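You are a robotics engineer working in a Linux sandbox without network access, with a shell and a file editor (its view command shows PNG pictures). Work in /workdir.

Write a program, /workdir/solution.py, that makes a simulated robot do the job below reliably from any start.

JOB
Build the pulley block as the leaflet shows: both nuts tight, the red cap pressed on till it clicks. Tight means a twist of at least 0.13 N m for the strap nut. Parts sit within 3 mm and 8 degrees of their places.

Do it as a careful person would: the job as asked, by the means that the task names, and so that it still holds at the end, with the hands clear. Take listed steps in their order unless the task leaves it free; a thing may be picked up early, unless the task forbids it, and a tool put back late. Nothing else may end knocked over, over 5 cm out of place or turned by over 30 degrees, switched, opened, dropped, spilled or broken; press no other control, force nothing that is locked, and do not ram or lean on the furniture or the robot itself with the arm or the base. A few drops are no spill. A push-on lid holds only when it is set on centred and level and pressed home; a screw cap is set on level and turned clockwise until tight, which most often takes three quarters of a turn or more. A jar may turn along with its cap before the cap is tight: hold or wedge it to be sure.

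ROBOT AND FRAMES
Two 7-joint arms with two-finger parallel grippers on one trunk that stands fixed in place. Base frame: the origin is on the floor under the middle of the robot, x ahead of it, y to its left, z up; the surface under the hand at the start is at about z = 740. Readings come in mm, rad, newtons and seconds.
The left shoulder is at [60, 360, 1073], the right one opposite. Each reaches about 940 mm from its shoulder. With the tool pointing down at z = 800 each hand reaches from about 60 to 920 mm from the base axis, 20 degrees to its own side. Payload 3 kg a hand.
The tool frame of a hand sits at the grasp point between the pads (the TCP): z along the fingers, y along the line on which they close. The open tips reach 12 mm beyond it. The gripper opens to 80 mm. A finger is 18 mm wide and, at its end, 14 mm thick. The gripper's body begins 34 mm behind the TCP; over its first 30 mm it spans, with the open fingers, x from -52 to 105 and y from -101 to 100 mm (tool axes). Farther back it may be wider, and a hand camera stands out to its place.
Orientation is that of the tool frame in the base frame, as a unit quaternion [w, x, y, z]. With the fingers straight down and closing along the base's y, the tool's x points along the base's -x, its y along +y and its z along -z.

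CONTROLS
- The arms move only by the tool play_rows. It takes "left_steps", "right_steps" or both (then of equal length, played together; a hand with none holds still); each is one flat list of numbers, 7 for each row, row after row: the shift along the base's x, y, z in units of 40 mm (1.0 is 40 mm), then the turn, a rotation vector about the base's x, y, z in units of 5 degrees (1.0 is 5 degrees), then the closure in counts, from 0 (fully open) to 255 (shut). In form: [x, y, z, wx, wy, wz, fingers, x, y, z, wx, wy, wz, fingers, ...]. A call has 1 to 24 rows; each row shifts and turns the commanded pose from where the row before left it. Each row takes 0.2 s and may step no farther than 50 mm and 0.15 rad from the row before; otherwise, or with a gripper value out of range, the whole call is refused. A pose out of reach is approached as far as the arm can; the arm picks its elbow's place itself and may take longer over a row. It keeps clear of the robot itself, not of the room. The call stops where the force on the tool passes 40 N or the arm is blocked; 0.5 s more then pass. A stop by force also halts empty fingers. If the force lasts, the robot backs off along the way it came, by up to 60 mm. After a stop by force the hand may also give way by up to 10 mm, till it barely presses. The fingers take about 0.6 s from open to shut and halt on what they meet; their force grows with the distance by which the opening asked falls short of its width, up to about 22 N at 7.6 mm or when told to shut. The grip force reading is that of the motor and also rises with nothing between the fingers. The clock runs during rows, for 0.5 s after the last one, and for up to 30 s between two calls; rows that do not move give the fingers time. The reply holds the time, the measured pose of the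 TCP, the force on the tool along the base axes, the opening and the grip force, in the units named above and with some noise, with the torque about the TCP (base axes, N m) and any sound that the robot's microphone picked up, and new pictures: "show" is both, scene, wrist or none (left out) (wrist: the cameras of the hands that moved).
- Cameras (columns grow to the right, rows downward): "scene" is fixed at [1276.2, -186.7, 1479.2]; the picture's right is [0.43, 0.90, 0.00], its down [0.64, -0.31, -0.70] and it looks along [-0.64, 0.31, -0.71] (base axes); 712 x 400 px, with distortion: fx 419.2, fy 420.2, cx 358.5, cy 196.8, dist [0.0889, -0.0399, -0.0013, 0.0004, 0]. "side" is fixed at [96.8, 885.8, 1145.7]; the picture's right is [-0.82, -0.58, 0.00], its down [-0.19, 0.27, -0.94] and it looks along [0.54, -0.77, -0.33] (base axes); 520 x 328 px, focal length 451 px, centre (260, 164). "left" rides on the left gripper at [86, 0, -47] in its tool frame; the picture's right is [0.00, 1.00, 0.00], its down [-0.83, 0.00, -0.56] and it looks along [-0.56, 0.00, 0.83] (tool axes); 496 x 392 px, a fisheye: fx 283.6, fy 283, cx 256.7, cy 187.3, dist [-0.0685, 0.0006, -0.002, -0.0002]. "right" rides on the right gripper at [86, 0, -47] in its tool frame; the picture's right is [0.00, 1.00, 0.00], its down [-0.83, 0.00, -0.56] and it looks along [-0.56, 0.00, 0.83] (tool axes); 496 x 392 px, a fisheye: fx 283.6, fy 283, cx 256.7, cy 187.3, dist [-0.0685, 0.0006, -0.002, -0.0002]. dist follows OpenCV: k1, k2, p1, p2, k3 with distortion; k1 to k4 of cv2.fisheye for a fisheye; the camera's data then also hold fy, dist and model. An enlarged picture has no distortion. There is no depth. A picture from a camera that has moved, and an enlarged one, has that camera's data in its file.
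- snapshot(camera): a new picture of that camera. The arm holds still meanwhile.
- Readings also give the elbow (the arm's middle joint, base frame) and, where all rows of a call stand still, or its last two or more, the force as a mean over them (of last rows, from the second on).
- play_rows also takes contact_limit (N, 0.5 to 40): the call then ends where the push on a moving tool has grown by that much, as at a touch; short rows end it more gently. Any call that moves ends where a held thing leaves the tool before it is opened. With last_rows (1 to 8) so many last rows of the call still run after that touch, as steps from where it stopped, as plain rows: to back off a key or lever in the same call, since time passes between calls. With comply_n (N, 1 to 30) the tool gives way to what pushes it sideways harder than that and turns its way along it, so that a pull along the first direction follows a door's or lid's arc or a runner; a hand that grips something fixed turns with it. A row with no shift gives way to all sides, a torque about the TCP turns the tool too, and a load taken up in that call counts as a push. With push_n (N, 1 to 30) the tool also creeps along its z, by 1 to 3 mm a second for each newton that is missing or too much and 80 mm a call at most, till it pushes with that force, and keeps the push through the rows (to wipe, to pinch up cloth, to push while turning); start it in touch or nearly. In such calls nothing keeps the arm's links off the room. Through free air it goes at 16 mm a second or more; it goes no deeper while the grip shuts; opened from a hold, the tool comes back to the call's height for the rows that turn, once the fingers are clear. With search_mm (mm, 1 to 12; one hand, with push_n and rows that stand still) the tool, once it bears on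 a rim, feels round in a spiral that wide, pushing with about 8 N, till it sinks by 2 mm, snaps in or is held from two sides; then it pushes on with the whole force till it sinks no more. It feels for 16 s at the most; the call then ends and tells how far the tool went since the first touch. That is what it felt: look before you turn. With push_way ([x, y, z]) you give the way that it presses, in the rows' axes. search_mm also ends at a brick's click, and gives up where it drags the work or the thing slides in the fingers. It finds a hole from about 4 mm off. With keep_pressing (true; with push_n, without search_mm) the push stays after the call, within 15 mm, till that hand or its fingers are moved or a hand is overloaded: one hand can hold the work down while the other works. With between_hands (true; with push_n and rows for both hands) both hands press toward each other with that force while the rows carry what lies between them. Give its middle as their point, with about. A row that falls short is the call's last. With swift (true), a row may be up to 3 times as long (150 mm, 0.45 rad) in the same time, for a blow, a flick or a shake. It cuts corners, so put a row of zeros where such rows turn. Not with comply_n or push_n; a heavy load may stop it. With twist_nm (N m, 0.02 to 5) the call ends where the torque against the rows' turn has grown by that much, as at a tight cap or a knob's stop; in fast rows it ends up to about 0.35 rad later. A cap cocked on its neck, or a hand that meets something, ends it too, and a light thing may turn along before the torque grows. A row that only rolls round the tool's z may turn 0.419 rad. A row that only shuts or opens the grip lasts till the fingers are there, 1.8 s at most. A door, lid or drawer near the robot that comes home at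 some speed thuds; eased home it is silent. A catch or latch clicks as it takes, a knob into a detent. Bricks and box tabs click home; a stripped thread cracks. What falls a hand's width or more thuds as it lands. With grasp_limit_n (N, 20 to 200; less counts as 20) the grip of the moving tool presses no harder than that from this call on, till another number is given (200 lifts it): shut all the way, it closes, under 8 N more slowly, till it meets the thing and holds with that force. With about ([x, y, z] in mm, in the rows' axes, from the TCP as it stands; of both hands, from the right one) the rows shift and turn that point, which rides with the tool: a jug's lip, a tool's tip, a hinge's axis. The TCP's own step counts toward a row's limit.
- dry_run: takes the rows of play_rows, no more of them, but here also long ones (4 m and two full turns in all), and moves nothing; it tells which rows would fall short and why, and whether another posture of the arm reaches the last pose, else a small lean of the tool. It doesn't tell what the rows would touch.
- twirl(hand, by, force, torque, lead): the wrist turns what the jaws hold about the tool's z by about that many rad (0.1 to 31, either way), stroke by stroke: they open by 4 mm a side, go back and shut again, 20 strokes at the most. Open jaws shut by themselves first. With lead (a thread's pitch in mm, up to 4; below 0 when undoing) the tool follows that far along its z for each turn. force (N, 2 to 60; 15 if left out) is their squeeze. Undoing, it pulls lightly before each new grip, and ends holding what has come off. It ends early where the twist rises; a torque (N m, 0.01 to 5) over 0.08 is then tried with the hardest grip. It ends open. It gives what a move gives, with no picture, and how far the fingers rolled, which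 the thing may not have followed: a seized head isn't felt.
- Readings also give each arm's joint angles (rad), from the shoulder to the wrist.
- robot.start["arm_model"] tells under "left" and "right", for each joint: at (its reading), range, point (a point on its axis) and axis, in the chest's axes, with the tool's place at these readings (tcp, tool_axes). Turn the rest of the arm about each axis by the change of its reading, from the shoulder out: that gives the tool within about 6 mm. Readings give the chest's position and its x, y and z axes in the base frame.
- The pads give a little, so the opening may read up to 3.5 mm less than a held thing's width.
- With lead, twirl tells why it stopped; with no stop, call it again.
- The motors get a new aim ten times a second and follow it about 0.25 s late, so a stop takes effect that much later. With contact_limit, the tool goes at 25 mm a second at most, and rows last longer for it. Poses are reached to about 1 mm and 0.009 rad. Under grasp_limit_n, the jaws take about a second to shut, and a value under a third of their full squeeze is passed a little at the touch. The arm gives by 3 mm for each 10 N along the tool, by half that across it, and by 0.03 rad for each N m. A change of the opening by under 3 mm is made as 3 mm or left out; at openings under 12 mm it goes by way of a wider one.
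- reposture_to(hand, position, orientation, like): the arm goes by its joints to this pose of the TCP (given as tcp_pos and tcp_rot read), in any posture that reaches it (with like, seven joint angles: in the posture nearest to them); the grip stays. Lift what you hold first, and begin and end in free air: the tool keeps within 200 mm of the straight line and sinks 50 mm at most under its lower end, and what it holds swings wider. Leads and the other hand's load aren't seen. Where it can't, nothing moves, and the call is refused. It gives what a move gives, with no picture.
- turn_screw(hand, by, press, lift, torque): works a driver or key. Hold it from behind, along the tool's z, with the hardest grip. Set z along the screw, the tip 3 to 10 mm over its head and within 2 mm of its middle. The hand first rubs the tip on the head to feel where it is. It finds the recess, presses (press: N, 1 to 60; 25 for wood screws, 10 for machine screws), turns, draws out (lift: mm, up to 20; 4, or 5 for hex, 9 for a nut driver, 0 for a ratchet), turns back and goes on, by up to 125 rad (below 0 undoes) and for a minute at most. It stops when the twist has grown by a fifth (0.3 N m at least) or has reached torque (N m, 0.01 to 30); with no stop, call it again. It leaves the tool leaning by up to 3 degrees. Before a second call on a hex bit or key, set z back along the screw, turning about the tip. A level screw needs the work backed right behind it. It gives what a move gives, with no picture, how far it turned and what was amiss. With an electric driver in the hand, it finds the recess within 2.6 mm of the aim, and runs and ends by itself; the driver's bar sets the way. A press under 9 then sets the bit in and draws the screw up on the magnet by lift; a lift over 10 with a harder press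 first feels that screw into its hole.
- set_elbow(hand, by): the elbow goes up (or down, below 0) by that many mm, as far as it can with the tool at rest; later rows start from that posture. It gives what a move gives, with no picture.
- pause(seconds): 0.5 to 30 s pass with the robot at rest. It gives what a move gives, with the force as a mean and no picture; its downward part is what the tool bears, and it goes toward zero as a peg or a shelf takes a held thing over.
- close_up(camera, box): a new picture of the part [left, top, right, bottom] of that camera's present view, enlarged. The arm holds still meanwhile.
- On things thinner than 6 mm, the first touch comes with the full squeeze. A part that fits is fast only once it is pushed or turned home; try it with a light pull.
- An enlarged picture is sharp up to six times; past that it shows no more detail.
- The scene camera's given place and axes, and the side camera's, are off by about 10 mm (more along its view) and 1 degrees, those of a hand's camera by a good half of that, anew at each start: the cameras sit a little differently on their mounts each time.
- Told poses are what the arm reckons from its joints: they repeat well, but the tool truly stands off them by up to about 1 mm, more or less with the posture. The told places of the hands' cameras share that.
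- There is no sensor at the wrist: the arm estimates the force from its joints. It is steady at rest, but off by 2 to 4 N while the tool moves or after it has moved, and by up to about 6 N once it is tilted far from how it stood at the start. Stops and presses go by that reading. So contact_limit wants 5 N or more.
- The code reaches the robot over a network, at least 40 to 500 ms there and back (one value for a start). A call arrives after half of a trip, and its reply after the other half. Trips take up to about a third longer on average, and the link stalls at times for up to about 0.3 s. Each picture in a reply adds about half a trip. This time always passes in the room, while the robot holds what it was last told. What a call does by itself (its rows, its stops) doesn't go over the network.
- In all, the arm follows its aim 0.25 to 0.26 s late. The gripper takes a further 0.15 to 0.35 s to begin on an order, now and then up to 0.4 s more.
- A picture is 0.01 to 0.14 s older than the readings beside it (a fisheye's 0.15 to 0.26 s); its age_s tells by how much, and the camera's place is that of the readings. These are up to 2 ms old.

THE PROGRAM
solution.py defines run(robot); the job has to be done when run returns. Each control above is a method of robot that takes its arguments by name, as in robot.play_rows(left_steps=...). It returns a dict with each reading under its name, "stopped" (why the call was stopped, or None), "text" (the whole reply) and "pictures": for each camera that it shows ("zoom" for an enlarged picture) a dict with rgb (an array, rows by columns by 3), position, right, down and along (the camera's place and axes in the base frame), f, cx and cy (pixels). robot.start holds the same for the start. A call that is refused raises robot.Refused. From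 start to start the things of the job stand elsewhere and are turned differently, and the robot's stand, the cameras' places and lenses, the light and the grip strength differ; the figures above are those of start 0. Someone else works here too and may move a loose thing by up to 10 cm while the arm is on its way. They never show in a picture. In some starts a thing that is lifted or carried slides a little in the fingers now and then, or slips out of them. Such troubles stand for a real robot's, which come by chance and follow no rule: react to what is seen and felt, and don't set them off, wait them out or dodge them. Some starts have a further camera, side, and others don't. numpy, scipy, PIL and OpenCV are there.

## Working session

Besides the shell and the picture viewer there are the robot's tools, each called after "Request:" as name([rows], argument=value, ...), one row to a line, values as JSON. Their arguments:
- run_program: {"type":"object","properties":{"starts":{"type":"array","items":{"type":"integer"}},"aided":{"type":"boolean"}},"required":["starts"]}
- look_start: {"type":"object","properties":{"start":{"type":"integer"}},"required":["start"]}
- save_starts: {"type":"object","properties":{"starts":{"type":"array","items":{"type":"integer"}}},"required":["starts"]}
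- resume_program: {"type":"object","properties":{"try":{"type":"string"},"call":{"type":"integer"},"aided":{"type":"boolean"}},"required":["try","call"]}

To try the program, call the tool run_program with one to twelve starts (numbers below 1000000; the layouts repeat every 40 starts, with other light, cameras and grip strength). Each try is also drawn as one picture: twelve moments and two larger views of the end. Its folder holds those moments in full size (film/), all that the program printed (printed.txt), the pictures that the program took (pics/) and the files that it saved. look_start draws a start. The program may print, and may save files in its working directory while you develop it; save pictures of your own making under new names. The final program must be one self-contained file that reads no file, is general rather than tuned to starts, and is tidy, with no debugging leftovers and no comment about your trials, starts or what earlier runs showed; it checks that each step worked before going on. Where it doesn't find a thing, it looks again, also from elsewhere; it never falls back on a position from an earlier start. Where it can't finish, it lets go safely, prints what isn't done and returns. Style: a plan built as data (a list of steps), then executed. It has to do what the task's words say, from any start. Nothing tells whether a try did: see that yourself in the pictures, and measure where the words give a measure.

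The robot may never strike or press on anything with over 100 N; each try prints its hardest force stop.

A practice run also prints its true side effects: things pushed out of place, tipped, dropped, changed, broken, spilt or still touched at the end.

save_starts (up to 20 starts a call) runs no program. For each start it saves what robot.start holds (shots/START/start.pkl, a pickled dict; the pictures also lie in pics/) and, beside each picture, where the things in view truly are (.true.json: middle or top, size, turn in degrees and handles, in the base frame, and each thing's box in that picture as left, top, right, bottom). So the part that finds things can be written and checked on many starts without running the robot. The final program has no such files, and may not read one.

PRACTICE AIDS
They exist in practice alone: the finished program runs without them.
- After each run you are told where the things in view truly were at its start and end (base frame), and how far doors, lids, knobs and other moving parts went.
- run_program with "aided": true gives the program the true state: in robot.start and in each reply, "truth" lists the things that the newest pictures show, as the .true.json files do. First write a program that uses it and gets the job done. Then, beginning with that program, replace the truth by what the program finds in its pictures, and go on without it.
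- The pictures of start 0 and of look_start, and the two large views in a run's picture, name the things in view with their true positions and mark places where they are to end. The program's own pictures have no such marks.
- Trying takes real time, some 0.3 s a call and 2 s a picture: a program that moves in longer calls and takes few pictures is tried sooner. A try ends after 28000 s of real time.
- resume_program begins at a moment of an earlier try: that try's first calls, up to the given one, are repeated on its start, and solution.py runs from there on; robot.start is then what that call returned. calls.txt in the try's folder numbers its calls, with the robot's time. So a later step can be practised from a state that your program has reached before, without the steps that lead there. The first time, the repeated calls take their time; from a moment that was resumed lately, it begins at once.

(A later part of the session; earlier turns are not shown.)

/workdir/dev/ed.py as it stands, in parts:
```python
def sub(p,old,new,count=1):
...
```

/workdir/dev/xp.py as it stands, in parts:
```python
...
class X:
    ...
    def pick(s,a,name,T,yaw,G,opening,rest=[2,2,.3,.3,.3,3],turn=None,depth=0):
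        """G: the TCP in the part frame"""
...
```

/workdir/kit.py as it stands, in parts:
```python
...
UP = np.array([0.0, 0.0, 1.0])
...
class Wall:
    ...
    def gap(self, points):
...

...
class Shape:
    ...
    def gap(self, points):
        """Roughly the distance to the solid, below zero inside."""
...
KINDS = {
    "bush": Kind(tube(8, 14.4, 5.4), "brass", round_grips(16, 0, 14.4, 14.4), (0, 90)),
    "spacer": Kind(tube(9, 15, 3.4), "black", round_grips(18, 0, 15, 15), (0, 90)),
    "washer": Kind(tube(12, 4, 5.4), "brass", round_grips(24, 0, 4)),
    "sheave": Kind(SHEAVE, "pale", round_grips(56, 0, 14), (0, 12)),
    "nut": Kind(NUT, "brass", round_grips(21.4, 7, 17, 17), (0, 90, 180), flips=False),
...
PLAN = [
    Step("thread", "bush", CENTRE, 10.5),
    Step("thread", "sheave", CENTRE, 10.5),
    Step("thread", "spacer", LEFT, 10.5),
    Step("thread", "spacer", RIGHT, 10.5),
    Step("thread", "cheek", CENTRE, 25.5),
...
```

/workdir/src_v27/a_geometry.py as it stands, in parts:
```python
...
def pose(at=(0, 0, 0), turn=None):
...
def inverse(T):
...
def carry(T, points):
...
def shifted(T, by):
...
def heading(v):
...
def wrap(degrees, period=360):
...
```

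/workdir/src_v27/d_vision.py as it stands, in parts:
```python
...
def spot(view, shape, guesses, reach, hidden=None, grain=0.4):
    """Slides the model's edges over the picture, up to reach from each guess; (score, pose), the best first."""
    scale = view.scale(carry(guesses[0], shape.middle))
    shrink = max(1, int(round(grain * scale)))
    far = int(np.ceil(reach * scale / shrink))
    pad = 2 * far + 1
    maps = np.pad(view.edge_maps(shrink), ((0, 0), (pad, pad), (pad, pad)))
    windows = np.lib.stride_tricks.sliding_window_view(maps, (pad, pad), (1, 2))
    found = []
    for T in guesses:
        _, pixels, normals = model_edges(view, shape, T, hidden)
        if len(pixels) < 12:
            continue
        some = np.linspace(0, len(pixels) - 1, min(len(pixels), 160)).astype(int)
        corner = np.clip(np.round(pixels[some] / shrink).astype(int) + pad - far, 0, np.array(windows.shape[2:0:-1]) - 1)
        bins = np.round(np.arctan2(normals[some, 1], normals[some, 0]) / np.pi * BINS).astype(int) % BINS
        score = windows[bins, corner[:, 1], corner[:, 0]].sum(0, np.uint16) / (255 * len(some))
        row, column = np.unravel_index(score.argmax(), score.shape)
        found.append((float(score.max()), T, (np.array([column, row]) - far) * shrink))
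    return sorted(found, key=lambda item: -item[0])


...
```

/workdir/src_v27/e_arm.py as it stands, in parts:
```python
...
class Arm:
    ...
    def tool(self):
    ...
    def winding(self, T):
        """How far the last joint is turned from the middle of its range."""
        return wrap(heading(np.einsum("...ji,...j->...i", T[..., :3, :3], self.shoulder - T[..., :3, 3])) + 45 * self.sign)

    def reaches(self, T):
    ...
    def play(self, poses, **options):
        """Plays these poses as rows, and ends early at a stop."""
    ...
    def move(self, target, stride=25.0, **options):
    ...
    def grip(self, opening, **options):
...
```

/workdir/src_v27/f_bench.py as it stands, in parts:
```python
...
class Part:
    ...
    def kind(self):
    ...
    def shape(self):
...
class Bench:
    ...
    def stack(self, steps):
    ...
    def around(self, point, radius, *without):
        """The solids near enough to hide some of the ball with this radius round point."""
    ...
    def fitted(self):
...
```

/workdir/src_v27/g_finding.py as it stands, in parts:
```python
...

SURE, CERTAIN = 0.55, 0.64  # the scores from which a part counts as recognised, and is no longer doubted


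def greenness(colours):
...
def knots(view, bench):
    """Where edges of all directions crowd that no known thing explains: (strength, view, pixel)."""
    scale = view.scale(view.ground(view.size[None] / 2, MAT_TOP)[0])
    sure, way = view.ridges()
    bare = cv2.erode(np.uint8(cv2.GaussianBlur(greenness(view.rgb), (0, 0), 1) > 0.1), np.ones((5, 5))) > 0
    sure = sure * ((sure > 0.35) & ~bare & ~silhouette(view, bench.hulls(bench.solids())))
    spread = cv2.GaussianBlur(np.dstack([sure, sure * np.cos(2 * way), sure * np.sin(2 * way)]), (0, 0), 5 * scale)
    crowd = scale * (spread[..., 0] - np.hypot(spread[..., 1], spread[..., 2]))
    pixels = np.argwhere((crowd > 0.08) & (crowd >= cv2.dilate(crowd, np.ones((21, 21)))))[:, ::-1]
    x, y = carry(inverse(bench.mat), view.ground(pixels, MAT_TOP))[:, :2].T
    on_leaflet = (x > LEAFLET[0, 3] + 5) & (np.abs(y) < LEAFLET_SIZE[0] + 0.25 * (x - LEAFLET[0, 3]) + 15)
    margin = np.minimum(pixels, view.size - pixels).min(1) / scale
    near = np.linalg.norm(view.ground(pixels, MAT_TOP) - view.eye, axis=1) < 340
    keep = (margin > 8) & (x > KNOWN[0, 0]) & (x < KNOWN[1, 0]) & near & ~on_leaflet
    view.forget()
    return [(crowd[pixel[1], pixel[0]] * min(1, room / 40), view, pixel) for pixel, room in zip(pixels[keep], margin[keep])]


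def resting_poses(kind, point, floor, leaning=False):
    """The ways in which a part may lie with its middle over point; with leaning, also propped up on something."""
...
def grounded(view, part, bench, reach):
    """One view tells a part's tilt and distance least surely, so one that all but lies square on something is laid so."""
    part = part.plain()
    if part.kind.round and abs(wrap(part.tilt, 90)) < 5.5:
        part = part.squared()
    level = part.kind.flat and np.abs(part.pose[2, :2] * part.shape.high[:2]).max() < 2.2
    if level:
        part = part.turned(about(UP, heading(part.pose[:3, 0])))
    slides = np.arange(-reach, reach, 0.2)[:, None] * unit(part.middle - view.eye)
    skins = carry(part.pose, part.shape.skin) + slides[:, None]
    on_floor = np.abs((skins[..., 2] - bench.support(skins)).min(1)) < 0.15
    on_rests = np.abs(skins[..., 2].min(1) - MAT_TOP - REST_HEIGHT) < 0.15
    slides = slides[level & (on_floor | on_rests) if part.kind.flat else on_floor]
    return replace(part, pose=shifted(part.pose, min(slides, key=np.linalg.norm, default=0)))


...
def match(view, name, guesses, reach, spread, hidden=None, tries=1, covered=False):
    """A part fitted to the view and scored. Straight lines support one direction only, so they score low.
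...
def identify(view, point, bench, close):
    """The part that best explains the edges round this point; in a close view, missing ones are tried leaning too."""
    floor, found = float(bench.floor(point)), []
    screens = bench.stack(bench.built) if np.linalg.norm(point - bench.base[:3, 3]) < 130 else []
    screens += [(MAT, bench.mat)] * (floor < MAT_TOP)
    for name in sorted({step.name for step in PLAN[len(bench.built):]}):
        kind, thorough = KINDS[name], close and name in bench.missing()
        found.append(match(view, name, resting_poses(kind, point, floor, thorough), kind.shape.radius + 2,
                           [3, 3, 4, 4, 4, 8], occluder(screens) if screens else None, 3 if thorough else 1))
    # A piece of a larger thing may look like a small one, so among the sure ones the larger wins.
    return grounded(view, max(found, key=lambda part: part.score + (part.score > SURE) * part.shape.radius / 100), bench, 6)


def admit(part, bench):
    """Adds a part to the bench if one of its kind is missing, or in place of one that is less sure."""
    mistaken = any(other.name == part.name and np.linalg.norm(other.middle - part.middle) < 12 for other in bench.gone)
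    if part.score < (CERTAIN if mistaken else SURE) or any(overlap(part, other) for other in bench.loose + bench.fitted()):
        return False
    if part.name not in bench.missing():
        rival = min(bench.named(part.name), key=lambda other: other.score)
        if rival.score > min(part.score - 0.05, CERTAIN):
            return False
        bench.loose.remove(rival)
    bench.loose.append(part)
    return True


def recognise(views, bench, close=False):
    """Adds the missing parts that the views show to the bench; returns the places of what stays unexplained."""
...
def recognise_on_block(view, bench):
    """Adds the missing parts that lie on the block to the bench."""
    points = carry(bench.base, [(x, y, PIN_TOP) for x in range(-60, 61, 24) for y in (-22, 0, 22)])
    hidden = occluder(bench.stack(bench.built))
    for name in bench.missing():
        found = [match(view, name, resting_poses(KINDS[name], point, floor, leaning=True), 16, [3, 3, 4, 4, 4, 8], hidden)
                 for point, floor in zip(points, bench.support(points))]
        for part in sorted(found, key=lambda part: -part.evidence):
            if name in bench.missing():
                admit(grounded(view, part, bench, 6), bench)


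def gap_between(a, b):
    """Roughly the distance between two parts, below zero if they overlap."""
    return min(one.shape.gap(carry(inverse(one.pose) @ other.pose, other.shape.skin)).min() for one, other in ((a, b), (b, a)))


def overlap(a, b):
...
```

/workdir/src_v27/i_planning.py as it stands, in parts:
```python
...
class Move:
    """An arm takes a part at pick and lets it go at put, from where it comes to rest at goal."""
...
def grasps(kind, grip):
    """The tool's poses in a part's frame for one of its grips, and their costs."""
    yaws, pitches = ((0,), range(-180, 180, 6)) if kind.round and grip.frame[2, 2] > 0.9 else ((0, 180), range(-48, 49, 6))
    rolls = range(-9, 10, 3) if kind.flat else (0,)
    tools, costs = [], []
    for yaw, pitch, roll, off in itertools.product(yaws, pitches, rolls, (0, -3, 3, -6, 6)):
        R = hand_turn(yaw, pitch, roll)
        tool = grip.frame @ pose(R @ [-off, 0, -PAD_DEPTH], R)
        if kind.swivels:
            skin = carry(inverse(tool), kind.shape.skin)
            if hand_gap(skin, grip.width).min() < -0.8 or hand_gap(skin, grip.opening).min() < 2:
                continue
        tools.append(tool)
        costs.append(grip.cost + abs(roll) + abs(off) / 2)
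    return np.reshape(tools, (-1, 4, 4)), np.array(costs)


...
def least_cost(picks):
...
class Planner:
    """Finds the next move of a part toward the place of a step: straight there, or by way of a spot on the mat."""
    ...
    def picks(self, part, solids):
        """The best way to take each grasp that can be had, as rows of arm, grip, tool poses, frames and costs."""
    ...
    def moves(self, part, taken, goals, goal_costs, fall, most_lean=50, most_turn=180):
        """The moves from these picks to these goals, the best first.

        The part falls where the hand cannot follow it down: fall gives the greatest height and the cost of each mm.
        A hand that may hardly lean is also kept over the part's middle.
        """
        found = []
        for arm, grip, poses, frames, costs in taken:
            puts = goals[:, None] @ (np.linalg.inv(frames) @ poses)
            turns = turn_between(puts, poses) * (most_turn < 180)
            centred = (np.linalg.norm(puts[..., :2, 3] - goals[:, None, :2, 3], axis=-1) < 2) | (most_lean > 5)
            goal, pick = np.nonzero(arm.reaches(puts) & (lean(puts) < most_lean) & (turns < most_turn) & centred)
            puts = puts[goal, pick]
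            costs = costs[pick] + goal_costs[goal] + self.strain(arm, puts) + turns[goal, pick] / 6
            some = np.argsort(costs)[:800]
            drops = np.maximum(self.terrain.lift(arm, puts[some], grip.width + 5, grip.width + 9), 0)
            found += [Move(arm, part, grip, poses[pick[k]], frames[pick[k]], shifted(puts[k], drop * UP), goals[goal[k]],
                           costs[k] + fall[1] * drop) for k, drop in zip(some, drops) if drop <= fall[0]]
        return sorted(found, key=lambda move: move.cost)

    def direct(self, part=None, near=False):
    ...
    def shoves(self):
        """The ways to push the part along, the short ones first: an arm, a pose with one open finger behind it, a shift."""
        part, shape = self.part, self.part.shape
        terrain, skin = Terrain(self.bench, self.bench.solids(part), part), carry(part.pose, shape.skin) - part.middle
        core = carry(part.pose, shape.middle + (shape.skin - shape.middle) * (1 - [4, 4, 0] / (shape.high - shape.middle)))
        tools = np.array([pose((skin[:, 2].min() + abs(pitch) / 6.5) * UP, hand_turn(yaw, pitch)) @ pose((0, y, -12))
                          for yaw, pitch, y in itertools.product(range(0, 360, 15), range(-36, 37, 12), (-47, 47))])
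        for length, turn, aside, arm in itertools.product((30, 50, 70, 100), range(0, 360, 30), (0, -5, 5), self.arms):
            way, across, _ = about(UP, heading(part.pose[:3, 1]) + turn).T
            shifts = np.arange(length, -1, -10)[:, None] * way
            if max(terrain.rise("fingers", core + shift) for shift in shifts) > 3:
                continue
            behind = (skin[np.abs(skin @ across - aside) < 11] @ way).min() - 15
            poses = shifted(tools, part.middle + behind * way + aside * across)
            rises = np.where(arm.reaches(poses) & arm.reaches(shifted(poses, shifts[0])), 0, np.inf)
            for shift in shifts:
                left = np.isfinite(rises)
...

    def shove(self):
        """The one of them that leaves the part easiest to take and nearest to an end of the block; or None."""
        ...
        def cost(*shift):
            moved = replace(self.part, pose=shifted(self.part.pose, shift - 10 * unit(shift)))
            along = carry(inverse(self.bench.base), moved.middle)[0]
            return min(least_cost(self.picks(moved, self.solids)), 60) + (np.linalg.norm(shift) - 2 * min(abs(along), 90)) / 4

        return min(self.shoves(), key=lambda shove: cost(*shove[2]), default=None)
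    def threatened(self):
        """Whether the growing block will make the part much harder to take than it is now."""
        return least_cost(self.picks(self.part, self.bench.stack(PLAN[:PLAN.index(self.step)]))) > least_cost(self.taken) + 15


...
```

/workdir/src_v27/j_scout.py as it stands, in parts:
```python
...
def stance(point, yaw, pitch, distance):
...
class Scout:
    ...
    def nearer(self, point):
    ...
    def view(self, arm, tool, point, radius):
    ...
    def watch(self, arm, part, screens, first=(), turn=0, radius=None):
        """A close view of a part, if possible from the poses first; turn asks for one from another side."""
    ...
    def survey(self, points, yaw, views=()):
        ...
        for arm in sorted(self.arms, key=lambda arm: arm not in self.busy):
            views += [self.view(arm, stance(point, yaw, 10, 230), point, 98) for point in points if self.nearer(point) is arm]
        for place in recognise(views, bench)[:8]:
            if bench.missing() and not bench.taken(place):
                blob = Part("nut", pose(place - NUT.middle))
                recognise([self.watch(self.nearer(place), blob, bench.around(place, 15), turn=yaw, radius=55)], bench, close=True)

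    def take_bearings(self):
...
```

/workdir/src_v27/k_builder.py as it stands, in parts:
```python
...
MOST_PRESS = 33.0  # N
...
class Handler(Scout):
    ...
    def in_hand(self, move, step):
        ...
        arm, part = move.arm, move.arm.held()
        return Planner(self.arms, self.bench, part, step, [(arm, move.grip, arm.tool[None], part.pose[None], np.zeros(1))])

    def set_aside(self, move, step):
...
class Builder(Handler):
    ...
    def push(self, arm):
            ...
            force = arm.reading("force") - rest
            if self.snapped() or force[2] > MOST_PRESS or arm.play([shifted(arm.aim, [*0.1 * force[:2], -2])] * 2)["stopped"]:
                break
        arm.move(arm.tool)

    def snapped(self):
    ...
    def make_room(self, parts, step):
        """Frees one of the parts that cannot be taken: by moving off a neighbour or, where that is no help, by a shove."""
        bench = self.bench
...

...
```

```bash
cd /workdir && cat > /tmp/e.py <<'E'
from ed import *
sub('d_vision.py','''        corner = np.clip(np.round(pixels[some] / shrink).astype(int) + pad - far, 0, np.array(windows.shape[2:0:-1]) - 1)
''','''        corner = np.round(pixels[some] / shrink).astype(int) + pad - far
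        corner = np.clip(corner, 0, np.array(windows.shape[2:0:-1]) - 1)
''')
sub('e_arm.py','''        return wrap(heading(np.einsum("...ji,...j->...i", T[..., :3, :3], self.shoulder - T[..., :3, 3])) + 45 * self.sign)
''','''        shoulder = np.einsum("...ji,...j->...i", T[..., :3, :3], self.shoulder - T[..., :3, 3])
        return wrap(heading(shoulder) + 45 * self.sign)
''')
G='g_finding.py'
sub(G,'''    return [(crowd[pixel[1], pixel[0]] * min(1, room / 40), view, pixel) for pixel, room in zip(pixels[keep], margin[keep])]
''','''    strengths = crowd[pixels[:, 1], pixels[:, 0]] * np.minimum(1, margin / 40)
    return [(strength, view, pixel) for strength, pixel in zip(strengths[keep], pixels[keep])]
''')
sub(G,'''"""One view tells a part's tilt and distance least surely, so one that all but lies square on something is laid so."""''','''"""One view tells tilt and distance least surely, so a part that all but lies square on something is laid so."""''')
sub(G,'''    return grounded(view, max(found, key=lambda part: part.score + (part.score > SURE) * part.shape.radius / 100), bench, 6)
''','''    best = max(found, key=lambda part: part.score + (part.score > SURE) * part.shape.radius / 100)
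    return grounded(view, best, bench, 6)
''')
sub(G,'''    if part.score < (CERTAIN if mistaken else SURE) or any(overlap(part, other) for other in bench.loose + bench.fitted()):
''','''    others = bench.loose + bench.fitted()
    if part.score < (CERTAIN if mistaken else SURE) or any(overlap(part, other) for other in others):
''')
sub(G,'''        found = [match(view, name, resting_poses(KINDS[name], point, floor, leaning=True), 16, [3, 3, 4, 4, 4, 8], hidden)
''','''        found = [match(view, name, resting_poses(KINDS[name], point, floor, leaning=True), 16, ANY_LIE, hidden)
''')
sub(G,'''                           [3, 3, 4, 4, 4, 8], occluder''','''                           ANY_LIE, occluder''')
sub(G,'''is no longer doubted
''','''is no longer doubted
ANY_LIE = [3, 3, 4, 4, 4, 8]  # the doubt in the pose of a part that has just been spotted
''')
sub(G,'''    return min(one.shape.gap(carry(inverse(one.pose) @ other.pose, other.shape.skin)).min() for one, other in ((a, b), (b, a)))
''','''    return min(one.shape.gap(carry(inverse(one.pose) @ other.pose, other.shape.skin)).min()
               for one, other in ((a, b), (b, a)))
''')
I='i_planning.py'
sub(I,'''    yaws, pitches = ((0,), range(-180, 180, 6)) if kind.round and grip.frame[2, 2] > 0.9 else ((0, 180), range(-48, 49, 6))
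''','''    across_bore = kind.round and grip.frame[2, 2] > 0.9
    yaws, pitches = ((0,), range(-180, 180, 6)) if across_bore else ((0, 180), range(-48, 49, 6))
''')
sub(I,'''            found += [Move(arm, part, grip, poses[pick[k]], frames[pick[k]], shifted(puts[k], drop * UP), goals[goal[k]],
                           costs[k] + fall[1] * drop) for k, drop in zip(some, drops) if drop <= fall[0]]
''','''            found += [Move(arm, part, grip, poses[pick[k]], frames[pick[k]], shifted(puts[k], drop * UP),
                           goals[goal[k]], costs[k] + fall[1] * drop)
                      for k, drop in zip(some, drops) if drop <= fall[0]]
''')
sub(I,'''"""The ways to push the part along, the short ones first: an arm, a pose with one open finger behind it, a shift."""''','''"""The ways to push the part along: an arm, a pose with one open finger behind the part, and a shift."""''')
sub(I,'''        core = carry(part.pose, shape.middle + (shape.skin - shape.middle) * (1 - [4, 4, 0] / (shape.high - shape.middle)))
''','''        shrink = 1 - [4, 4, 0] / (shape.high - shape.middle)
        core = carry(part.pose, shape.middle + (shape.skin - shape.middle) * shrink)
''')
sub(I,'''            along = carry(inverse(self.bench.base), moved.middle)[0]
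            return min(least_cost(self.picks(moved, self.solids)), 60) + (np.linalg.norm(shift) - 2 * min(abs(along), 90)) / 4
''','''            along = min(abs(carry(inverse(self.bench.base), moved.middle)[0]), 90)
            return min(least_cost(self.picks(moved, self.solids)), 60) + np.linalg.norm(shift) / 4 - along / 2
''')
sub(I,'''        return least_cost(self.picks(self.part, self.bench.stack(PLAN[:PLAN.index(self.step)]))) > least_cost(self.taken) + 15
''','''        later = self.picks(self.part, self.bench.stack(PLAN[:PLAN.index(self.step)]))
        return least_cost(later) > least_cost(self.taken) + 15
''')
J='j_scout.py'
sub(J,'''            views += [self.view(arm, stance(point, yaw, 10, 230), point, 98) for point in points if self.nearer(point) is arm]
''','''            views += [self.view(arm, stance(point, yaw, 10, 230), point, 98)
                      for point in points if self.nearer(point) is arm]
''')
sub(J,'''                recognise([self.watch(self.nearer(place), blob, bench.around(place, 15), turn=yaw, radius=55)], bench, close=True)
''','''                view = self.watch(self.nearer(place), blob, bench.around(place, 15), turn=yaw, radius=55)
                recognise([view], bench, close=True)
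''')
K='k_builder.py'
sub(K,'''        return Planner(self.arms, self.bench, part, step, [(arm, move.grip, arm.tool[None], part.pose[None], np.zeros(1))])
''','''        taken = [(arm, move.grip, arm.tool[None], part.pose[None], np.zeros(1))]
        return Planner(self.arms, self.bench, part, step, taken)
''')
sub(K,'''            if self.snapped() or force[2] > MOST_PRESS or arm.play([shifted(arm.aim, [*0.1 * force[:2], -2])] * 2)["stopped"]:
''','''            deeper = shifted(arm.aim, [*0.1 * force[:2], -2])
            if self.snapped() or force[2] > MOST_PRESS or arm.play([deeper] * 2)["stopped"]:
''')
sub(K,'''"""Frees one of the parts that cannot be taken: by moving off a neighbour or, where that is no help, by a shove."""''','''"""Frees one of the parts that cannot be taken, by moving off a neighbour or else by a shove."""''')
E
./py /tmp/e.py && ./build.sh && awk 'length>120 {print FILENAME":"FNR": "$0}' src/*.py; timeout 550 ./py dev/mock.py 34 2>&1 | tail -5; cp dev/sol_full.py solution.py; df -h /workdir | tail -1
```

```text
TROUBLE 16 no nut is to be found
TROUBLE 17 no nut is to be found
TROUBLE 18 no washer is to be found
TROUBLE 19 no cap is to be found
34 rows 1562 ['(540 520 1020 y0 p0 r0)', '(540 -520 1020 y0 p0 r0)']
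/dev/vda        252G  3.1G   79G   4% /
```

Request:
run_program(starts=[62,66,72,73,74,75,77,78,79,90,92,94])

```text
start 62: the program ran to its end; ended at 1398 s after 567 calls; force stops 0; side effects: none; picture: runs/039_start62/film.png
truly, at the start (base frame, mm): bronze bush middle [703.0, 69.0, 756.0], turned 177.0 degrees; white sheave middle [532.0, 287.0, 756.0], turned 134.0 degrees; black spacer middle [592.0, 144.0, 756.0], turned 167.0 degrees; black spacer middle [729.0, 151.0, 756.0], turned 124.0 degrees; teak cheek middle [560.0, -318.0, 760.0], turned -90.0 degrees; bronze bush middle [515.0, 160.0, 756.0], turned 172.0 degrees; white sheave middle [731.0, 215.0, 756.0], turned -107.0 degrees; small becket eye middle [581.0, -84.0, 755.0], turned -41.0 degrees; large head eye middle [536.0, -22.0, 755.0], turned 7.0 degrees; teak cheek middle [665.0, -318.0, 760.0], turned -90.0 degrees; bronze bush middle [837.0, 173.0, 747.0], turned 88.0 degrees; white sheave middle [650.0, 338.0, 747.0], turned 7.0 degrees; black spacer middle [775.0, 156.0, 756.0], turned -177.0 degrees; black spacer middle [719.0, 322.0, 748.0], turned 180.0 degrees; teak cheek middle [770.0, -318.0, 760.0], turned -90.0 degrees; steel strap middle [775.0, -50.0, 759.0], turned -90.0 degrees
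truly, at the end (base frame, mm): bronze bush middle [666.0, -51.0, 789.0], turned 174.0 degrees; white sheave middle [666.0, -51.0, 789.0], turned 119.0 degrees; black spacer middle [666.0, -7.0, 767.0], turned 150.0 degrees; black spacer middle [666.0, -7.0, 811.0], turned 80.0 degrees; teak cheek middle [666.0, -51.0, 778.0], turned -90.0 degrees; bronze bush middle [665.0, -51.0, 767.0], turned 155.0 degrees; white sheave middle [665.0, -51.0, 767.0], turned -123.0 degrees; small becket eye middle [666.0, 9.0, 789.0], turned 90.0 degrees; large head eye middle [665.0, -116.0, 789.0], turned -90.0 degrees; teak cheek middle [666.0, -51.0, 800.0], turned -90.0 degrees; bronze bush middle [666.0, -51.0, 811.0], turned -144.0 degrees; white sheave middle [666.0, -51.0, 811.0], turned -10.0 degrees; black spacer middle [665.0, -94.0, 767.0], turned 125.0 degrees; black spacer middle [666.0, -94.0, 811.0], turned 128.0 degrees; teak cheek middle [666.0, -51.0, 822.0], turned -90.0 degrees; steel strap middle [666.0, -50.0, 828.0], turned -91.0 degrees
The pulley block is built.
at 19 cap calls 567 pics 152 cpu 185 real 8323 MB 192

start 66: the program ran to its end; ended at 1664 s after 660 calls; force stops 0; side effects: none; picture: runs/039_start66/film.png
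truly, at the start (base frame, mm): bronze bush middle [473.0, 1.0, 756.0], turned -113.0 degrees; white sheave middle [538.0, 468.0, 747.0], turned 53.0 degrees; black spacer middle [549.0, 281.0, 756.0], turned 89.0 degrees; black spacer middle [474.0, 424.0, 748.0], turned -180.0 degrees; teak cheek middle [510.0, -218.0, 760.0], turned -90.0 degrees; bronze bush middle [457.0, 287.0, 756.0], turned 169.0 degrees; white sheave middle [613.0, 318.0, 756.0], turned 79.0 degrees; small becket eye middle [516.0, 104.0, 755.0], turned -116.0 degrees; large head eye middle [532.0, -63.0, 755.0], turned 105.0 degrees; teak cheek middle [615.0, -218.0, 760.0], turned -90.0 degrees; bronze bush middle [648.0, 149.0, 756.0], turned 171.0 degrees; white sheave middle [734.0, 297.0, 756.0], turned 174.0 degrees; black spacer middle [677.0, 452.0, 747.0], turned 117.0 degrees; black spacer middle [646.0, 421.0, 748.0], turned 9.0 degrees; teak cheek middle [720.0, -218.0, 760.0], turned -90.0 degrees; steel strap middle [725.0, 50.0, 759.0], turned -90.0 degrees
truly, at the end (base frame, mm): bronze bush middle [616.0, 50.0, 811.0], turned -91.0 degrees; white sheave middle [616.0, 50.0, 811.0], turned 33.0 degrees; black spacer middle [615.0, 93.0, 767.0], turned 76.0 degrees; black spacer middle [616.0, 6.0, 811.0], turned -126.0 degrees; teak cheek middle [616.0, 49.0, 778.0], turned -90.0 degrees; bronze bush middle [616.0, 49.0, 767.0], turned 163.0 degrees; white sheave middle [615.0, 49.0, 767.0], turned 46.0 degrees; small becket eye middle [615.0, 108.0, 789.0], turned 91.0 degrees; large head eye middle [615.0, -16.0, 789.0], turned -92.0 degrees; teak cheek middle [616.0, 50.0, 800.0], turned -89.0 degrees; bronze bush middle [616.0, 49.0, 789.0], turned 171.0 degrees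; white sheave middle [616.0, 49.0, 789.0], turned 148.0 degrees; black spacer middle [616.0, 6.0, 767.0], turned 57.0 degrees; black spacer middle [616.0, 94.0, 811.0], turned -9.0 degrees; teak cheek middle [616.0, 50.0, 822.0], turned -90.0 degrees; steel strap middle [616.0, 50.0, 828.0], turned -90.0 degrees
The pulley block is built.
at 19 cap calls 660 pics 171 cpu 222 real 8040 MB 195

start 72: the program ran to its end; ended at 1330 s after 568 calls; force stops 0; side effects: none; picture: runs/039_start72/film.png
truly, at the start (base frame, mm): bronze bush middle [582.0, 191.0, 756.0], turned 145.0 degrees; white sheave middle [576.0, 369.0, 756.0], turned -156.0 degrees; black spacer middle [724.0, 417.0, 748.0], turned -1.0 degrees; black spacer middle [621.0, 233.0, 756.0], turned 133.0 degrees; teak cheek middle [610.0, -218.0, 760.0], turned -90.0 degrees; bronze bush middle [630.0, 190.0, 756.0], turned -152.0 degrees; white sheave middle [702.0, 295.0, 756.0], turned 53.0 degrees; small becket eye middle [634.0, 48.0, 755.0], turned -94.0 degrees; large head eye middle [597.0, -40.0, 755.0], turned -20.0 degrees; teak cheek middle [715.0, -218.0, 760.0], turned -90.0 degrees; bronze bush middle [712.0, 206.0, 756.0], turned 32.0 degrees; white sheave middle [791.0, 289.0, 756.0], turned -88.0 degrees; black spacer middle [851.0, 397.0, 756.0], turned 18.0 degrees; black spacer middle [815.0, 422.0, 748.0], turned 174.0 degrees; teak cheek middle [820.0, -218.0, 760.0], turned -90.0 degrees; steel strap middle [825.0, 50.0, 759.0], turned -90.0 degrees
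truly, at the end (base frame, mm): bronze bush middle [716.0, 49.0, 767.0], turned 124.0 degrees; white sheave middle [715.0, 48.0, 767.0], turned 175.0 degrees; black spacer middle [716.0, 92.0, 811.0], turned 82.0 degrees; black spacer middle [715.0, 93.0, 767.0], turned 134.0 degrees; teak cheek middle [716.0, 49.0, 778.0], turned -90.0 degrees; bronze bush middle [716.0, 49.0, 811.0], turned -145.0 degrees; white sheave middle [717.0, 49.0, 811.0], turned 22.0 degrees; small becket eye middle [716.0, 108.0, 789.0], turned 90.0 degrees; large head eye middle [716.0, -16.0, 789.0], turned -90.0 degrees; teak cheek middle [716.0, 49.0, 800.0], turned -90.0 degrees; bronze bush middle [716.0, 49.0, 789.0], turned 16.0 degrees; white sheave middle [716.0, 48.0, 789.0], turned -118.0 degrees; black spacer middle [716.0, 5.0, 767.0], turned -9.0 degrees; black spacer middle [716.0, 6.0, 811.0], turned 173.0 degrees; teak cheek middle [716.0, 49.0, 822.0], turned -90.0 degrees; steel strap middle [716.0, 49.0, 828.0], turned 90.0 degrees
The pulley block is built.
at 19 cap calls 568 pics 155 cpu 181 real 7853 MB 195

start 73: the program ran to its end; ended at 1343 s after 571 calls; force stops 0; side effects: none; picture: runs/039_start73/film.png
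truly, at the start (base frame, mm): bronze bush middle [635.0, 110.0, 756.0], turned -133.0 degrees; white sheave middle [479.0, 296.0, 756.0], turned -66.0 degrees; black spacer middle [586.0, 183.0, 756.0], turned 15.0 degrees; black spacer middle [729.0, 341.0, 756.0], turned -17.0 degrees; teak cheek middle [510.0, -268.0, 760.0], turned -90.0 degrees; bronze bush middle [722.0, 122.0, 756.0], turned 33.0 degrees; white sheave middle [666.0, 347.0, 756.0], turned 100.0 degrees; small becket eye middle [480.0, 6.0, 755.0], turned -173.0 degrees; large head eye middle [555.0, -141.0, 756.0], turned 60.0 degrees; teak cheek middle [615.0, -268.0, 760.0], turned -90.0 degrees; bronze bush middle [687.0, 137.0, 756.0], turned -57.0 degrees; white sheave middle [690.0, 265.0, 756.0], turned -14.0 degrees; black spacer middle [599.0, 365.0, 748.0], turned 1.0 degrees; black spacer middle [561.0, 253.0, 756.0], turned 85.0 degrees; teak cheek middle [720.0, -268.0, 760.0], turned -90.0 degrees; steel strap middle [725.0, 0.0, 759.0], turned -90.0 degrees
truly, at the end (base frame, mm): bronze bush middle [615.0, 0.0, 811.0], turned -82.0 degrees; white sheave middle [614.0, 0.0, 789.0], turned -92.0 degrees; black spacer middle [614.0, 44.0, 811.0], turned 0.0 degrees; black spacer middle [614.0, 44.0, 767.0], turned -54.0 degrees; teak cheek middle [615.0, 0.0, 778.0], turned -90.0 degrees; bronze bush middle [615.0, 0.0, 789.0], turned -43.0 degrees; white sheave middle [615.0, 0.0, 767.0], turned 69.0 degrees; small becket eye middle [614.0, 59.0, 789.0], turned 90.0 degrees; large head eye middle [615.0, -65.0, 789.0], turned -89.0 degrees; teak cheek middle [615.0, 0.0, 800.0], turned -90.0 degrees; bronze bush middle [615.0, 0.0, 767.0], turned -62.0 degrees; white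 sheave middle [614.0, 0.0, 811.0], turned -30.0 degrees; black spacer middle [615.0, -43.0, 811.0], turned -7.0 degrees; black spacer middle [615.0, -43.0, 767.0], turned 70.0 degrees; teak cheek middle [615.0, 0.0, 822.0], turned -90.0 degrees; steel strap middle [615.0, 1.0, 828.0], turned -90.0 degrees
The pulley block is built.
at 19 cap calls 571 pics 155 cpu 155 real 6590 MB 196

start 74: the program ran to its end; ended at 1344 s after 573 calls; force stops 0; side effects: none; picture: runs/039_start74/film.png
truly, at the start (base frame, mm): bronze bush middle [507.0, 65.0, 756.0], turned -42.0 degrees; white sheave middle [623.0, 374.0, 752.0], turned -59.0 degrees; black spacer middle [773.0, 400.0, 747.0], turned 143.0 degrees; black spacer middle [530.0, 265.0, 756.0], turned -63.0 degrees; teak cheek middle [560.0, -268.0, 760.0], turned -90.0 degrees; bronze bush middle [706.0, 103.0, 756.0], turned 143.0 degrees; white sheave middle [674.0, 233.0, 756.0], turned -105.0 degrees; small becket eye middle [577.0, -69.0, 755.0], turned 7.0 degrees; large head eye middle [572.0, 34.0, 755.0], turned 52.0 degrees; teak cheek middle [665.0, -268.0, 760.0], turned -90.0 degrees; bronze bush middle [529.0, -47.0, 756.0], turned -1.0 degrees; white sheave middle [786.0, 263.0, 756.0], turned -31.0 degrees; black spacer middle [719.0, 327.0, 756.0], turned -143.0 degrees; black spacer middle [570.0, 259.0, 756.0], turned 97.0 degrees; teak cheek middle [770.0, -268.0, 760.0], turned -90.0 degrees; steel strap middle [775.0, 0.0, 759.0], turned -90.0 degrees
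truly, at the end (base frame, mm): bronze bush middle [665.0, -1.0, 767.0], turned -56.0 degrees; white sheave middle [664.0, -2.0, 811.0], turned -48.0 degrees; black spacer middle [665.0, 42.0, 811.0], turned 114.0 degrees; black spacer middle [665.0, -45.0, 811.0], turned -79.0 degrees; teak cheek middle [665.0, -2.0, 778.0], turned -90.0 degrees; bronze bush middle [664.0, -1.0, 811.0], turned 154.0 degrees; white sheave middle [665.0, -1.0, 767.0], turned -116.0 degrees; small becket eye middle [665.0, 58.0, 789.0], turned 90.0 degrees; large head eye middle [665.0, -66.0, 789.0], turned -90.0 degrees; teak cheek middle [665.0, -1.0, 800.0], turned -90.0 degrees; bronze bush middle [664.0, -1.0, 789.0], turned 11.0 degrees; white sheave middle [664.0, -1.0, 789.0], turned -44.0 degrees; black spacer middle [665.0, -45.0, 767.0], turned -173.0 degrees; black spacer middle [665.0, 42.0, 767.0], turned 67.0 degrees; teak cheek middle [665.0, -1.0, 822.0], turned -90.0 degrees; steel strap middle [665.0, -1.0, 828.0], turned -90.0 degrees
The pulley block is built.
at 19 cap calls 573 pics 159 cpu 242 real 6592 MB 200

start 75: the program ran to its end; ended at 1490 s after 595 calls; force stops 0; side effects: none; picture: runs/039_start75/film.png
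truly, at the start (base frame, mm): bronze bush middle [560.0, 33.0, 756.0], turned -179.0 degrees; white sheave middle [846.0, 231.0, 756.0], turned 157.0 degrees; black spacer middle [580.0, 339.0, 747.0], turned -163.0 degrees; black spacer middle [590.0, 179.0, 756.0], turned 69.0 degrees; teak cheek middle [610.0, -318.0, 760.0], turned -90.0 degrees; bronze bush middle [559.0, 124.0, 756.0], turned -118.0 degrees; white sheave middle [746.0, 201.0, 756.0], turned 169.0 degrees; small becket eye middle [629.0, -178.0, 756.0], turned -156.0 degrees; large head eye middle [638.0, -22.0, 755.0], turned -95.0 degrees; teak cheek middle [715.0, -318.0, 760.0], turned -90.0 degrees; bronze bush middle [576.0, -88.0, 756.0], turned 137.0 degrees; white sheave middle [812.0, 363.0, 747.0], turned -16.0 degrees; black spacer middle [836.0, 299.0, 756.0], turned -133.0 degrees; black spacer middle [651.0, 282.0, 756.0], turned 38.0 degrees; teak cheek middle [820.0, -318.0, 760.0], turned -90.0 degrees; steel strap middle [825.0, -50.0, 759.0], turned -90.0 degrees
truly, at the end (base frame, mm): bronze bush middle [715.0, -51.0, 767.0], turned 172.0 degrees; white sheave middle [715.0, -51.0, 811.0], turned 126.0 degrees; black spacer middle [714.0, -95.0, 767.0], turned 173.0 degrees; black spacer middle [715.0, -8.0, 767.0], turned 51.0 degrees; teak cheek middle [714.0, -52.0, 778.0], turned -90.0 degrees; bronze bush middle [714.0, -51.0, 811.0], turned -130.0 degrees; white sheave middle [715.0, -52.0, 789.0], turned 148.0 degrees; small becket eye middle [714.0, 8.0, 789.0], turned 90.0 degrees; large head eye middle [714.0, -116.0, 789.0], turned -90.0 degrees; teak cheek middle [714.0, -52.0, 800.0], turned -90.0 degrees; bronze bush middle [715.0, -51.0, 789.0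], turned 173.0 degrees; white sheave middle [714.0, -51.0, 767.0], turned -45.0 degrees; black spacer middle [714.0, -96.0, 811.0], turned -164.0 degrees; black spacer middle [714.0, -8.0, 811.0], turned 8.0 degrees; teak cheek middle [714.0, -52.0, 822.0], turned -90.0 degrees; steel strap middle [714.0, -52.0, 828.0], turned -90.0 degrees
The pulley block is built.
at 19 cap calls 595 pics 165 cpu 233 real 9420 MB 191

start 77: the program ran to its end; ended at 1620 s after 626 calls; force stops 0; side effects: none; picture: runs/039_start77/film.png
truly, at the start (base frame, mm): bronze bush middle [728.0, 109.0, 756.0], turned 72.0 degrees; white sheave middle [485.0, 380.0, 747.0], turned -162.0 degrees; black spacer middle [561.0, 205.0, 756.0], turned 62.0 degrees; black spacer middle [602.0, 254.0, 756.0], turned 25.0 degrees; teak cheek middle [510.0, -268.0, 760.0], turned -90.0 degrees; bronze bush middle [499.0, 146.0, 756.0], turned -114.0 degrees; white sheave middle [533.0, 285.0, 756.0], turned 87.0 degrees; small becket eye middle [500.0, -120.0, 756.0], turned -90.0 degrees; large head eye middle [586.0, -156.0, 755.0], turned 19.0 degrees; teak cheek middle [615.0, -268.0, 760.0], turned -90.0 degrees; bronze bush middle [627.0, 142.0, 756.0], turned -123.0 degrees; white sheave middle [605.0, 417.0, 747.0], turned -18.0 degrees; black spacer middle [674.0, 345.0, 756.0], turned 171.0 degrees; black spacer middle [649.0, 195.0, 756.0], turned -61.0 degrees; teak cheek middle [720.0, -268.0, 760.0], turned -90.0 degrees; steel strap middle [725.0, 0.0, 759.0], turned -90.0 degrees
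truly, at the end (base frame, mm): bronze bush middle [615.0, -1.0, 811.0], turned 11.0 degrees; white sheave middle [615.0, -1.0, 811.0], turned -163.0 degrees; black spacer middle [615.0, 43.0, 811.0], turned 34.0 degrees; black spacer middle [615.0, 43.0, 767.0], turned 10.0 degrees; teak cheek middle [615.0, 0.0, 778.0], turned -90.0 degrees; bronze bush middle [616.0, 0.0, 767.0], turned -121.0 degrees; white sheave middle [615.0, -1.0, 789.0], turned 72.0 degrees; small becket eye middle [615.0, 58.0, 789.0], turned 90.0 degrees; large head eye middle [616.0, -66.0, 789.0], turned -89.0 degrees; teak cheek middle [615.0, 0.0, 800.0], turned -90.0 degrees; bronze bush middle [615.0, -1.0, 789.0], turned -123.0 degrees; white sheave middle [616.0, 0.0, 767.0], turned -49.0 degrees; black spacer middle [615.0, -44.0, 767.0], turned 139.0 degrees; black spacer middle [616.0, -44.0, 811.0], turned -137.0 degrees; teak cheek middle [615.0, 0.0, 822.0], turned -90.0 degrees; steel strap middle [615.0, 0.0, 828.0], turned -90.0 degrees
The pulley block is built.
at 19 cap calls 626 pics 170 cpu 210 real 7631 MB 196

start 78: the program ran to its end; ended at 1341 s after 537 calls; force stops 0; side effects: none; picture: runs/039_start78/film.png
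truly, at the start (base frame, mm): bronze bush middle [576.0, 113.0, 756.0], turned 163.0 degrees; white sheave middle [711.0, 226.0, 756.0], turned 102.0 degrees; black spacer middle [708.0, 337.0, 756.0], turned 94.0 degrees; black spacer middle [681.0, 410.0, 747.0], turned -129.0 degrees; teak cheek middle [610.0, -268.0, 760.0], turned -90.0 degrees; bronze bush middle [874.0, 168.0, 756.0], turned -3.0 degrees; white sheave middle [785.0, 283.0, 756.0], turned 173.0 degrees; small becket eye middle [638.0, 53.0, 755.0], turned -17.0 degrees; large head eye middle [624.0, -47.0, 755.0], turned 147.0 degrees; teak cheek middle [715.0, -268.0, 760.0], turned -90.0 degrees; bronze bush middle [565.0, 169.0, 756.0], turned -117.0 degrees; white sheave middle [817.0, 361.0, 754.0], turned -92.0 degrees; black spacer middle [656.0, 235.0, 756.0], turned -89.0 degrees; black spacer middle [715.0, 279.0, 756.0], turned -20.0 degrees; teak cheek middle [820.0, -268.0, 760.0], turned -90.0 degrees; steel strap middle [825.0, 0.0, 759.0], turned -90.0 degrees
truly, at the end (base frame, mm): bronze bush middle [715.0, 0.0, 789.0], turned 127.0 degrees; white sheave middle [715.0, 0.0, 811.0], turned 56.0 degrees; black spacer middle [714.0, -44.0, 767.0], turned 66.0 degrees; black spacer middle [716.0, 44.0, 767.0], turned -157.0 degrees; teak cheek middle [715.0, -1.0, 778.0], turned -90.0 degrees; bronze bush middle [715.0, 0.0, 811.0], turned -52.0 degrees; white sheave middle [715.0, -1.0, 767.0], turned 142.0 degrees; small becket eye middle [716.0, 59.0, 789.0], turned 89.0 degrees; large head eye middle [715.0, -65.0, 789.0], turned -90.0 degrees; teak cheek middle [715.0, 0.0, 800.0], turned -91.0 degrees; bronze bush middle [715.0, 0.0, 767.0], turned -127.0 degrees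; white sheave middle [715.0, 0.0, 789.0], turned -78.0 degrees; black spacer middle [716.0, 44.0, 811.0], turned -100.0 degrees; black spacer middle [714.0, -44.0, 811.0], turned -52.0 degrees; teak cheek middle [715.0, 0.0, 822.0], turned -90.0 degrees; steel strap middle [715.0, 0.0, 828.0], turned -90.0 degrees
The pulley block is built.
at 19 cap calls 537 pics 151 cpu 193 real 9050 MB 198

start 79: the program ran to its end; ended at 1590 s after 623 calls; force stops 0; side effects: none; picture: runs/039_start79/film.png
truly, at the start (base frame, mm): bronze bush middle [606.0, 78.0, 756.0], turned 175.0 degrees; white sheave middle [565.0, 240.0, 756.0], turned -90.0 degrees; black spacer middle [559.0, 166.0, 756.0], turned -118.0 degrees; black spacer middle [652.0, 356.0, 747.0], turned 81.0 degrees; teak cheek middle [560.0, -318.0, 760.0], turned -90.0 degrees; bronze bush middle [811.0, 98.0, 756.0], turned -83.0 degrees; white sheave middle [650.0, 284.0, 756.0], turned 125.0 degrees; small becket eye middle [596.0, 18.0, 755.0], turned -160.0 degrees; large head eye middle [548.0, -77.0, 755.0], turned -97.0 degrees; teak cheek middle [665.0, -318.0, 760.0], turned -90.0 degrees; bronze bush middle [824.0, 171.0, 756.0], turned -4.0 degrees; white sheave middle [782.0, 264.0, 756.0], turned 139.0 degrees; black spacer middle [758.0, 184.0, 756.0], turned 162.0 degrees; black spacer middle [595.0, 164.0, 756.0], turned 69.0 degrees; teak cheek middle [770.0, -318.0, 760.0], turned -90.0 degrees; steel strap middle [775.0, -50.0, 759.0], turned -90.0 degrees
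truly, at the end (base frame, mm): bronze bush middle [664.0, -49.0, 811.0], turned 174.0 degrees; white sheave middle [664.0, -49.0, 767.0], turned -104.0 degrees; black spacer middle [665.0, -94.0, 767.0], turned -113.0 degrees; black spacer middle [665.0, -6.0, 811.0], turned 50.0 degrees; teak cheek middle [665.0, -49.0, 778.0], turned -90.0 degrees; bronze bush middle [664.0, -49.0, 789.0], turned -130.0 degrees; white sheave middle [664.0, -50.0, 789.0], turned 98.0 degrees; small becket eye middle [664.0, 10.0, 789.0], turned 91.0 degrees; large head eye middle [665.0, -114.0, 789.0], turned -89.0 degrees; teak cheek middle [665.0, -49.0, 800.0], turned -90.0 degrees; bronze bush middle [665.0, -49.0, 767.0], turned -35.0 degrees; white sheave middle [665.0, -49.0, 811.0], turned 123.0 degrees; black spacer middle [665.0, -93.0, 811.0], turned 147.0 degrees; black spacer middle [664.0, -5.0, 767.0], turned 24.0 degrees; teak cheek middle [665.0, -49.0, 822.0], turned -90.0 degrees; steel strap middle [665.0, -49.0, 828.0], turned -90.0 degrees
The pulley block is built.
at 19 cap calls 623 pics 164 cpu 216 real 7909 MB 190

start 90: the program ran to its end; ended at 1280 s after 584 calls; force stops 0; side effects: none; picture: runs/039_start90/film.png
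truly, at the start (base frame, mm): bronze bush middle [689.0, 213.0, 756.0], turned -159.0 degrees; white sheave middle [775.0, 338.0, 756.0], turned 33.0 degrees; black spacer middle [593.0, 474.0, 747.0], turned 85.0 degrees; black spacer middle [641.0, 304.0, 756.0], turned 33.0 degrees; teak cheek middle [610.0, -168.0, 760.0], turned -90.0 degrees; bronze bush middle [557.0, 11.0, 756.0], turned 0.0 degrees; white sheave middle [656.0, 497.0, 747.0], turned 62.0 degrees; small becket eye middle [632.0, 145.0, 755.0], turned 5.0 degrees; large head eye middle [832.0, -57.0, 755.0], turned 4.0 degrees; teak cheek middle [715.0, -168.0, 760.0], turned -90.0 degrees; bronze bush middle [808.0, 261.0, 756.0], turned -179.0 degrees; white sheave middle [758.0, 453.0, 755.0], turned 141.0 degrees; black spacer middle [852.0, 432.0, 756.0], turned -98.0 degrees; black spacer middle [681.0, 396.0, 756.0], turned -81.0 degrees; teak cheek middle [820.0, -168.0, 760.0], turned -90.0 degrees; steel strap middle [825.0, 100.0, 759.0], turned -90.0 degrees
truly, at the end (base frame, mm): bronze bush middle [716.0, 99.0, 811.0], turned 168.0 degrees; white sheave middle [714.0, 99.0, 767.0], turned 14.0 degrees; black spacer middle [716.0, 143.0, 811.0], turned 85.0 degrees; black spacer middle [715.0, 55.0, 767.0], turned 4.0 degrees; teak cheek middle [715.0, 99.0, 778.0], turned -90.0 degrees; bronze bush middle [715.0, 99.0, 767.0], turned 14.0 degrees; white sheave middle [716.0, 99.0, 789.0], turned 44.0 degrees; small becket eye middle [716.0, 158.0, 789.0], turned 90.0 degrees; large head eye middle [715.0, 34.0, 789.0], turned -90.0 degrees; teak cheek middle [715.0, 100.0, 800.0], turned -90.0 degrees; bronze bush middle [716.0, 99.0, 789.0], turned 165.0 degrees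; white sheave middle [716.0, 100.0, 811.0], turned 103.0 degrees; black spacer middle [715.0, 56.0, 811.0], turned -144.0 degrees; black spacer middle [716.0, 143.0, 767.0], turned -107.0 degrees; teak cheek middle [715.0, 100.0, 822.0], turned -90.0 degrees; steel strap middle [715.0, 100.0, 828.0], turned -90.0 degrees
The pulley block is built.
at 19 cap calls 584 pics 162 cpu 216 real 7459 MB 196

start 92: the program ran to its end; ended at 1357 s after 596 calls; force stops 0; side effects: none; picture: runs/039_start92/film.png
truly, at the start (base frame, mm): bronze bush middle [737.0, 184.0, 756.0], turned 76.0 degrees; white sheave middle [647.0, 339.0, 756.0], turned -5.0 degrees; black spacer middle [711.0, 464.0, 747.0], turned -47.0 degrees; black spacer middle [583.0, 321.0, 756.0], turned -135.0 degrees; teak cheek middle [610.0, -218.0, 760.0], turned -90.0 degrees; bronze bush middle [638.0, 179.0, 756.0], turned 35.0 degrees; white sheave middle [741.0, 313.0, 756.0], turned -134.0 degrees; small becket eye middle [579.0, -20.0, 755.0], turned -150.0 degrees; large head eye middle [623.0, -93.0, 756.0], turned 6.0 degrees; teak cheek middle [715.0, -218.0, 760.0], turned -90.0 degrees; bronze bush middle [690.0, 143.0, 756.0], turned -2.0 degrees; white sheave middle [825.0, 409.0, 754.0], turned -47.0 degrees; black spacer middle [591.0, 280.0, 756.0], turned 172.0 degrees; black spacer middle [817.0, 337.0, 756.0], turned -116.0 degrees; teak cheek middle [820.0, -218.0, 760.0], turned -90.0 degrees; steel strap middle [825.0, 50.0, 759.0], turned -90.0 degrees
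truly, at the end (base frame, mm): bronze bush middle [715.0, 49.0, 767.0], turned 65.0 degrees; white sheave middle [714.0, 49.0, 789.0], turned 32.0 degrees; black spacer middle [716.0, 93.0, 811.0], turned -98.0 degrees; black spacer middle [714.0, 5.0, 767.0], turned -167.0 degrees; teak cheek middle [715.0, 48.0, 778.0], turned -90.0 degrees; bronze bush middle [714.0, 49.0, 789.0], turned 34.0 degrees; white sheave middle [714.0, 49.0, 767.0], turned -165.0 degrees; small becket eye middle [716.0, 108.0, 789.0], turned 89.0 degrees; large head eye middle [714.0, -16.0, 789.0], turned -91.0 degrees; teak cheek middle [715.0, 48.0, 800.0], turned -90.0 degrees; bronze bush middle [715.0, 49.0, 811.0], turned 26.0 degrees; white sheave middle [714.0, 48.0, 811.0], turned -36.0 degrees; black spacer middle [715.0, 5.0, 811.0], turned 157.0 degrees; black spacer middle [715.0, 93.0, 767.0], turned -123.0 degrees; teak cheek middle [715.0, 49.0, 822.0], turned -90.0 degrees; steel strap middle [715.0, 49.0, 828.0], turned -91.0 degrees
The pulley block is built.
at 19 cap calls 596 pics 158 cpu 191 real 7454 MB 189

start 94: the program ran to its end; ended at 1535 s after 594 calls; force stops 0; side effects: none; picture: runs/039_start94/film.png
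truly, at the start (base frame, mm): bronze bush middle [421.0, 45.0, 756.0], turned 99.0 degrees; white sheave middle [452.0, 283.0, 756.0], turned -169.0 degrees; black spacer middle [619.0, 235.0, 756.0], turned -43.0 degrees; black spacer middle [536.0, 270.0, 756.0], turned -153.0 degrees; teak cheek middle [460.0, -268.0, 760.0], turned -90.0 degrees; bronze bush middle [701.0, 127.0, 756.0], turned -79.0 degrees; white sheave middle [635.0, 304.0, 756.0], turned -175.0 degrees; small becket eye middle [439.0, -30.0, 755.0], turned 65.0 degrees; large head eye middle [632.0, -120.0, 755.0], turned -44.0 degrees; teak cheek middle [565.0, -268.0, 760.0], turned -90.0 degrees; bronze bush middle [468.0, 91.0, 756.0], turned 44.0 degrees; white sheave middle [440.0, 403.0, 747.0], turned 140.0 degrees; black spacer middle [510.0, 327.0, 756.0], turned 10.0 degrees; black spacer middle [560.0, 403.0, 747.0], turned -168.0 degrees; teak cheek middle [670.0, -268.0, 760.0], turned -90.0 degrees; steel strap middle [675.0, 0.0, 759.0], turned -90.0 degrees
truly, at the end (base frame, mm): bronze bush middle [565.0, 1.0, 789.0], turned 83.0 degrees; white sheave middle [565.0, 1.0, 767.0], turned 156.0 degrees; black spacer middle [565.0, 44.0, 767.0], turned -51.0 degrees; black spacer middle [565.0, 45.0, 811.0], turned -168.0 degrees; teak cheek middle [565.0, 2.0, 778.0], turned -90.0 degrees; bronze bush middle [565.0, 1.0, 811.0], turned -127.0 degrees; white sheave middle [564.0, 1.0, 789.0], turned 155.0 degrees; small becket eye middle [565.0, 60.0, 789.0], turned 90.0 degrees; large head eye middle [566.0, -64.0, 789.0], turned -89.0 degrees; teak cheek middle [565.0, 1.0, 800.0], turned -90.0 degrees; bronze bush middle [565.0, 1.0, 767.0], turned 31.0 degrees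; white sheave middle [564.0, 1.0, 811.0], turned 109.0 degrees; black spacer middle [565.0, -43.0, 767.0], turned -36.0 degrees; black spacer middle [565.0, -42.0, 811.0], turned 147.0 degrees; teak cheek middle [565.0, 1.0, 822.0], turned -90.0 degrees; steel strap middle [565.0, 1.0, 828.0], turned -90.0 degrees
The pulley block is built.
at 19 cap calls 594 pics 159 cpu 192 real 8209 MB 196
```

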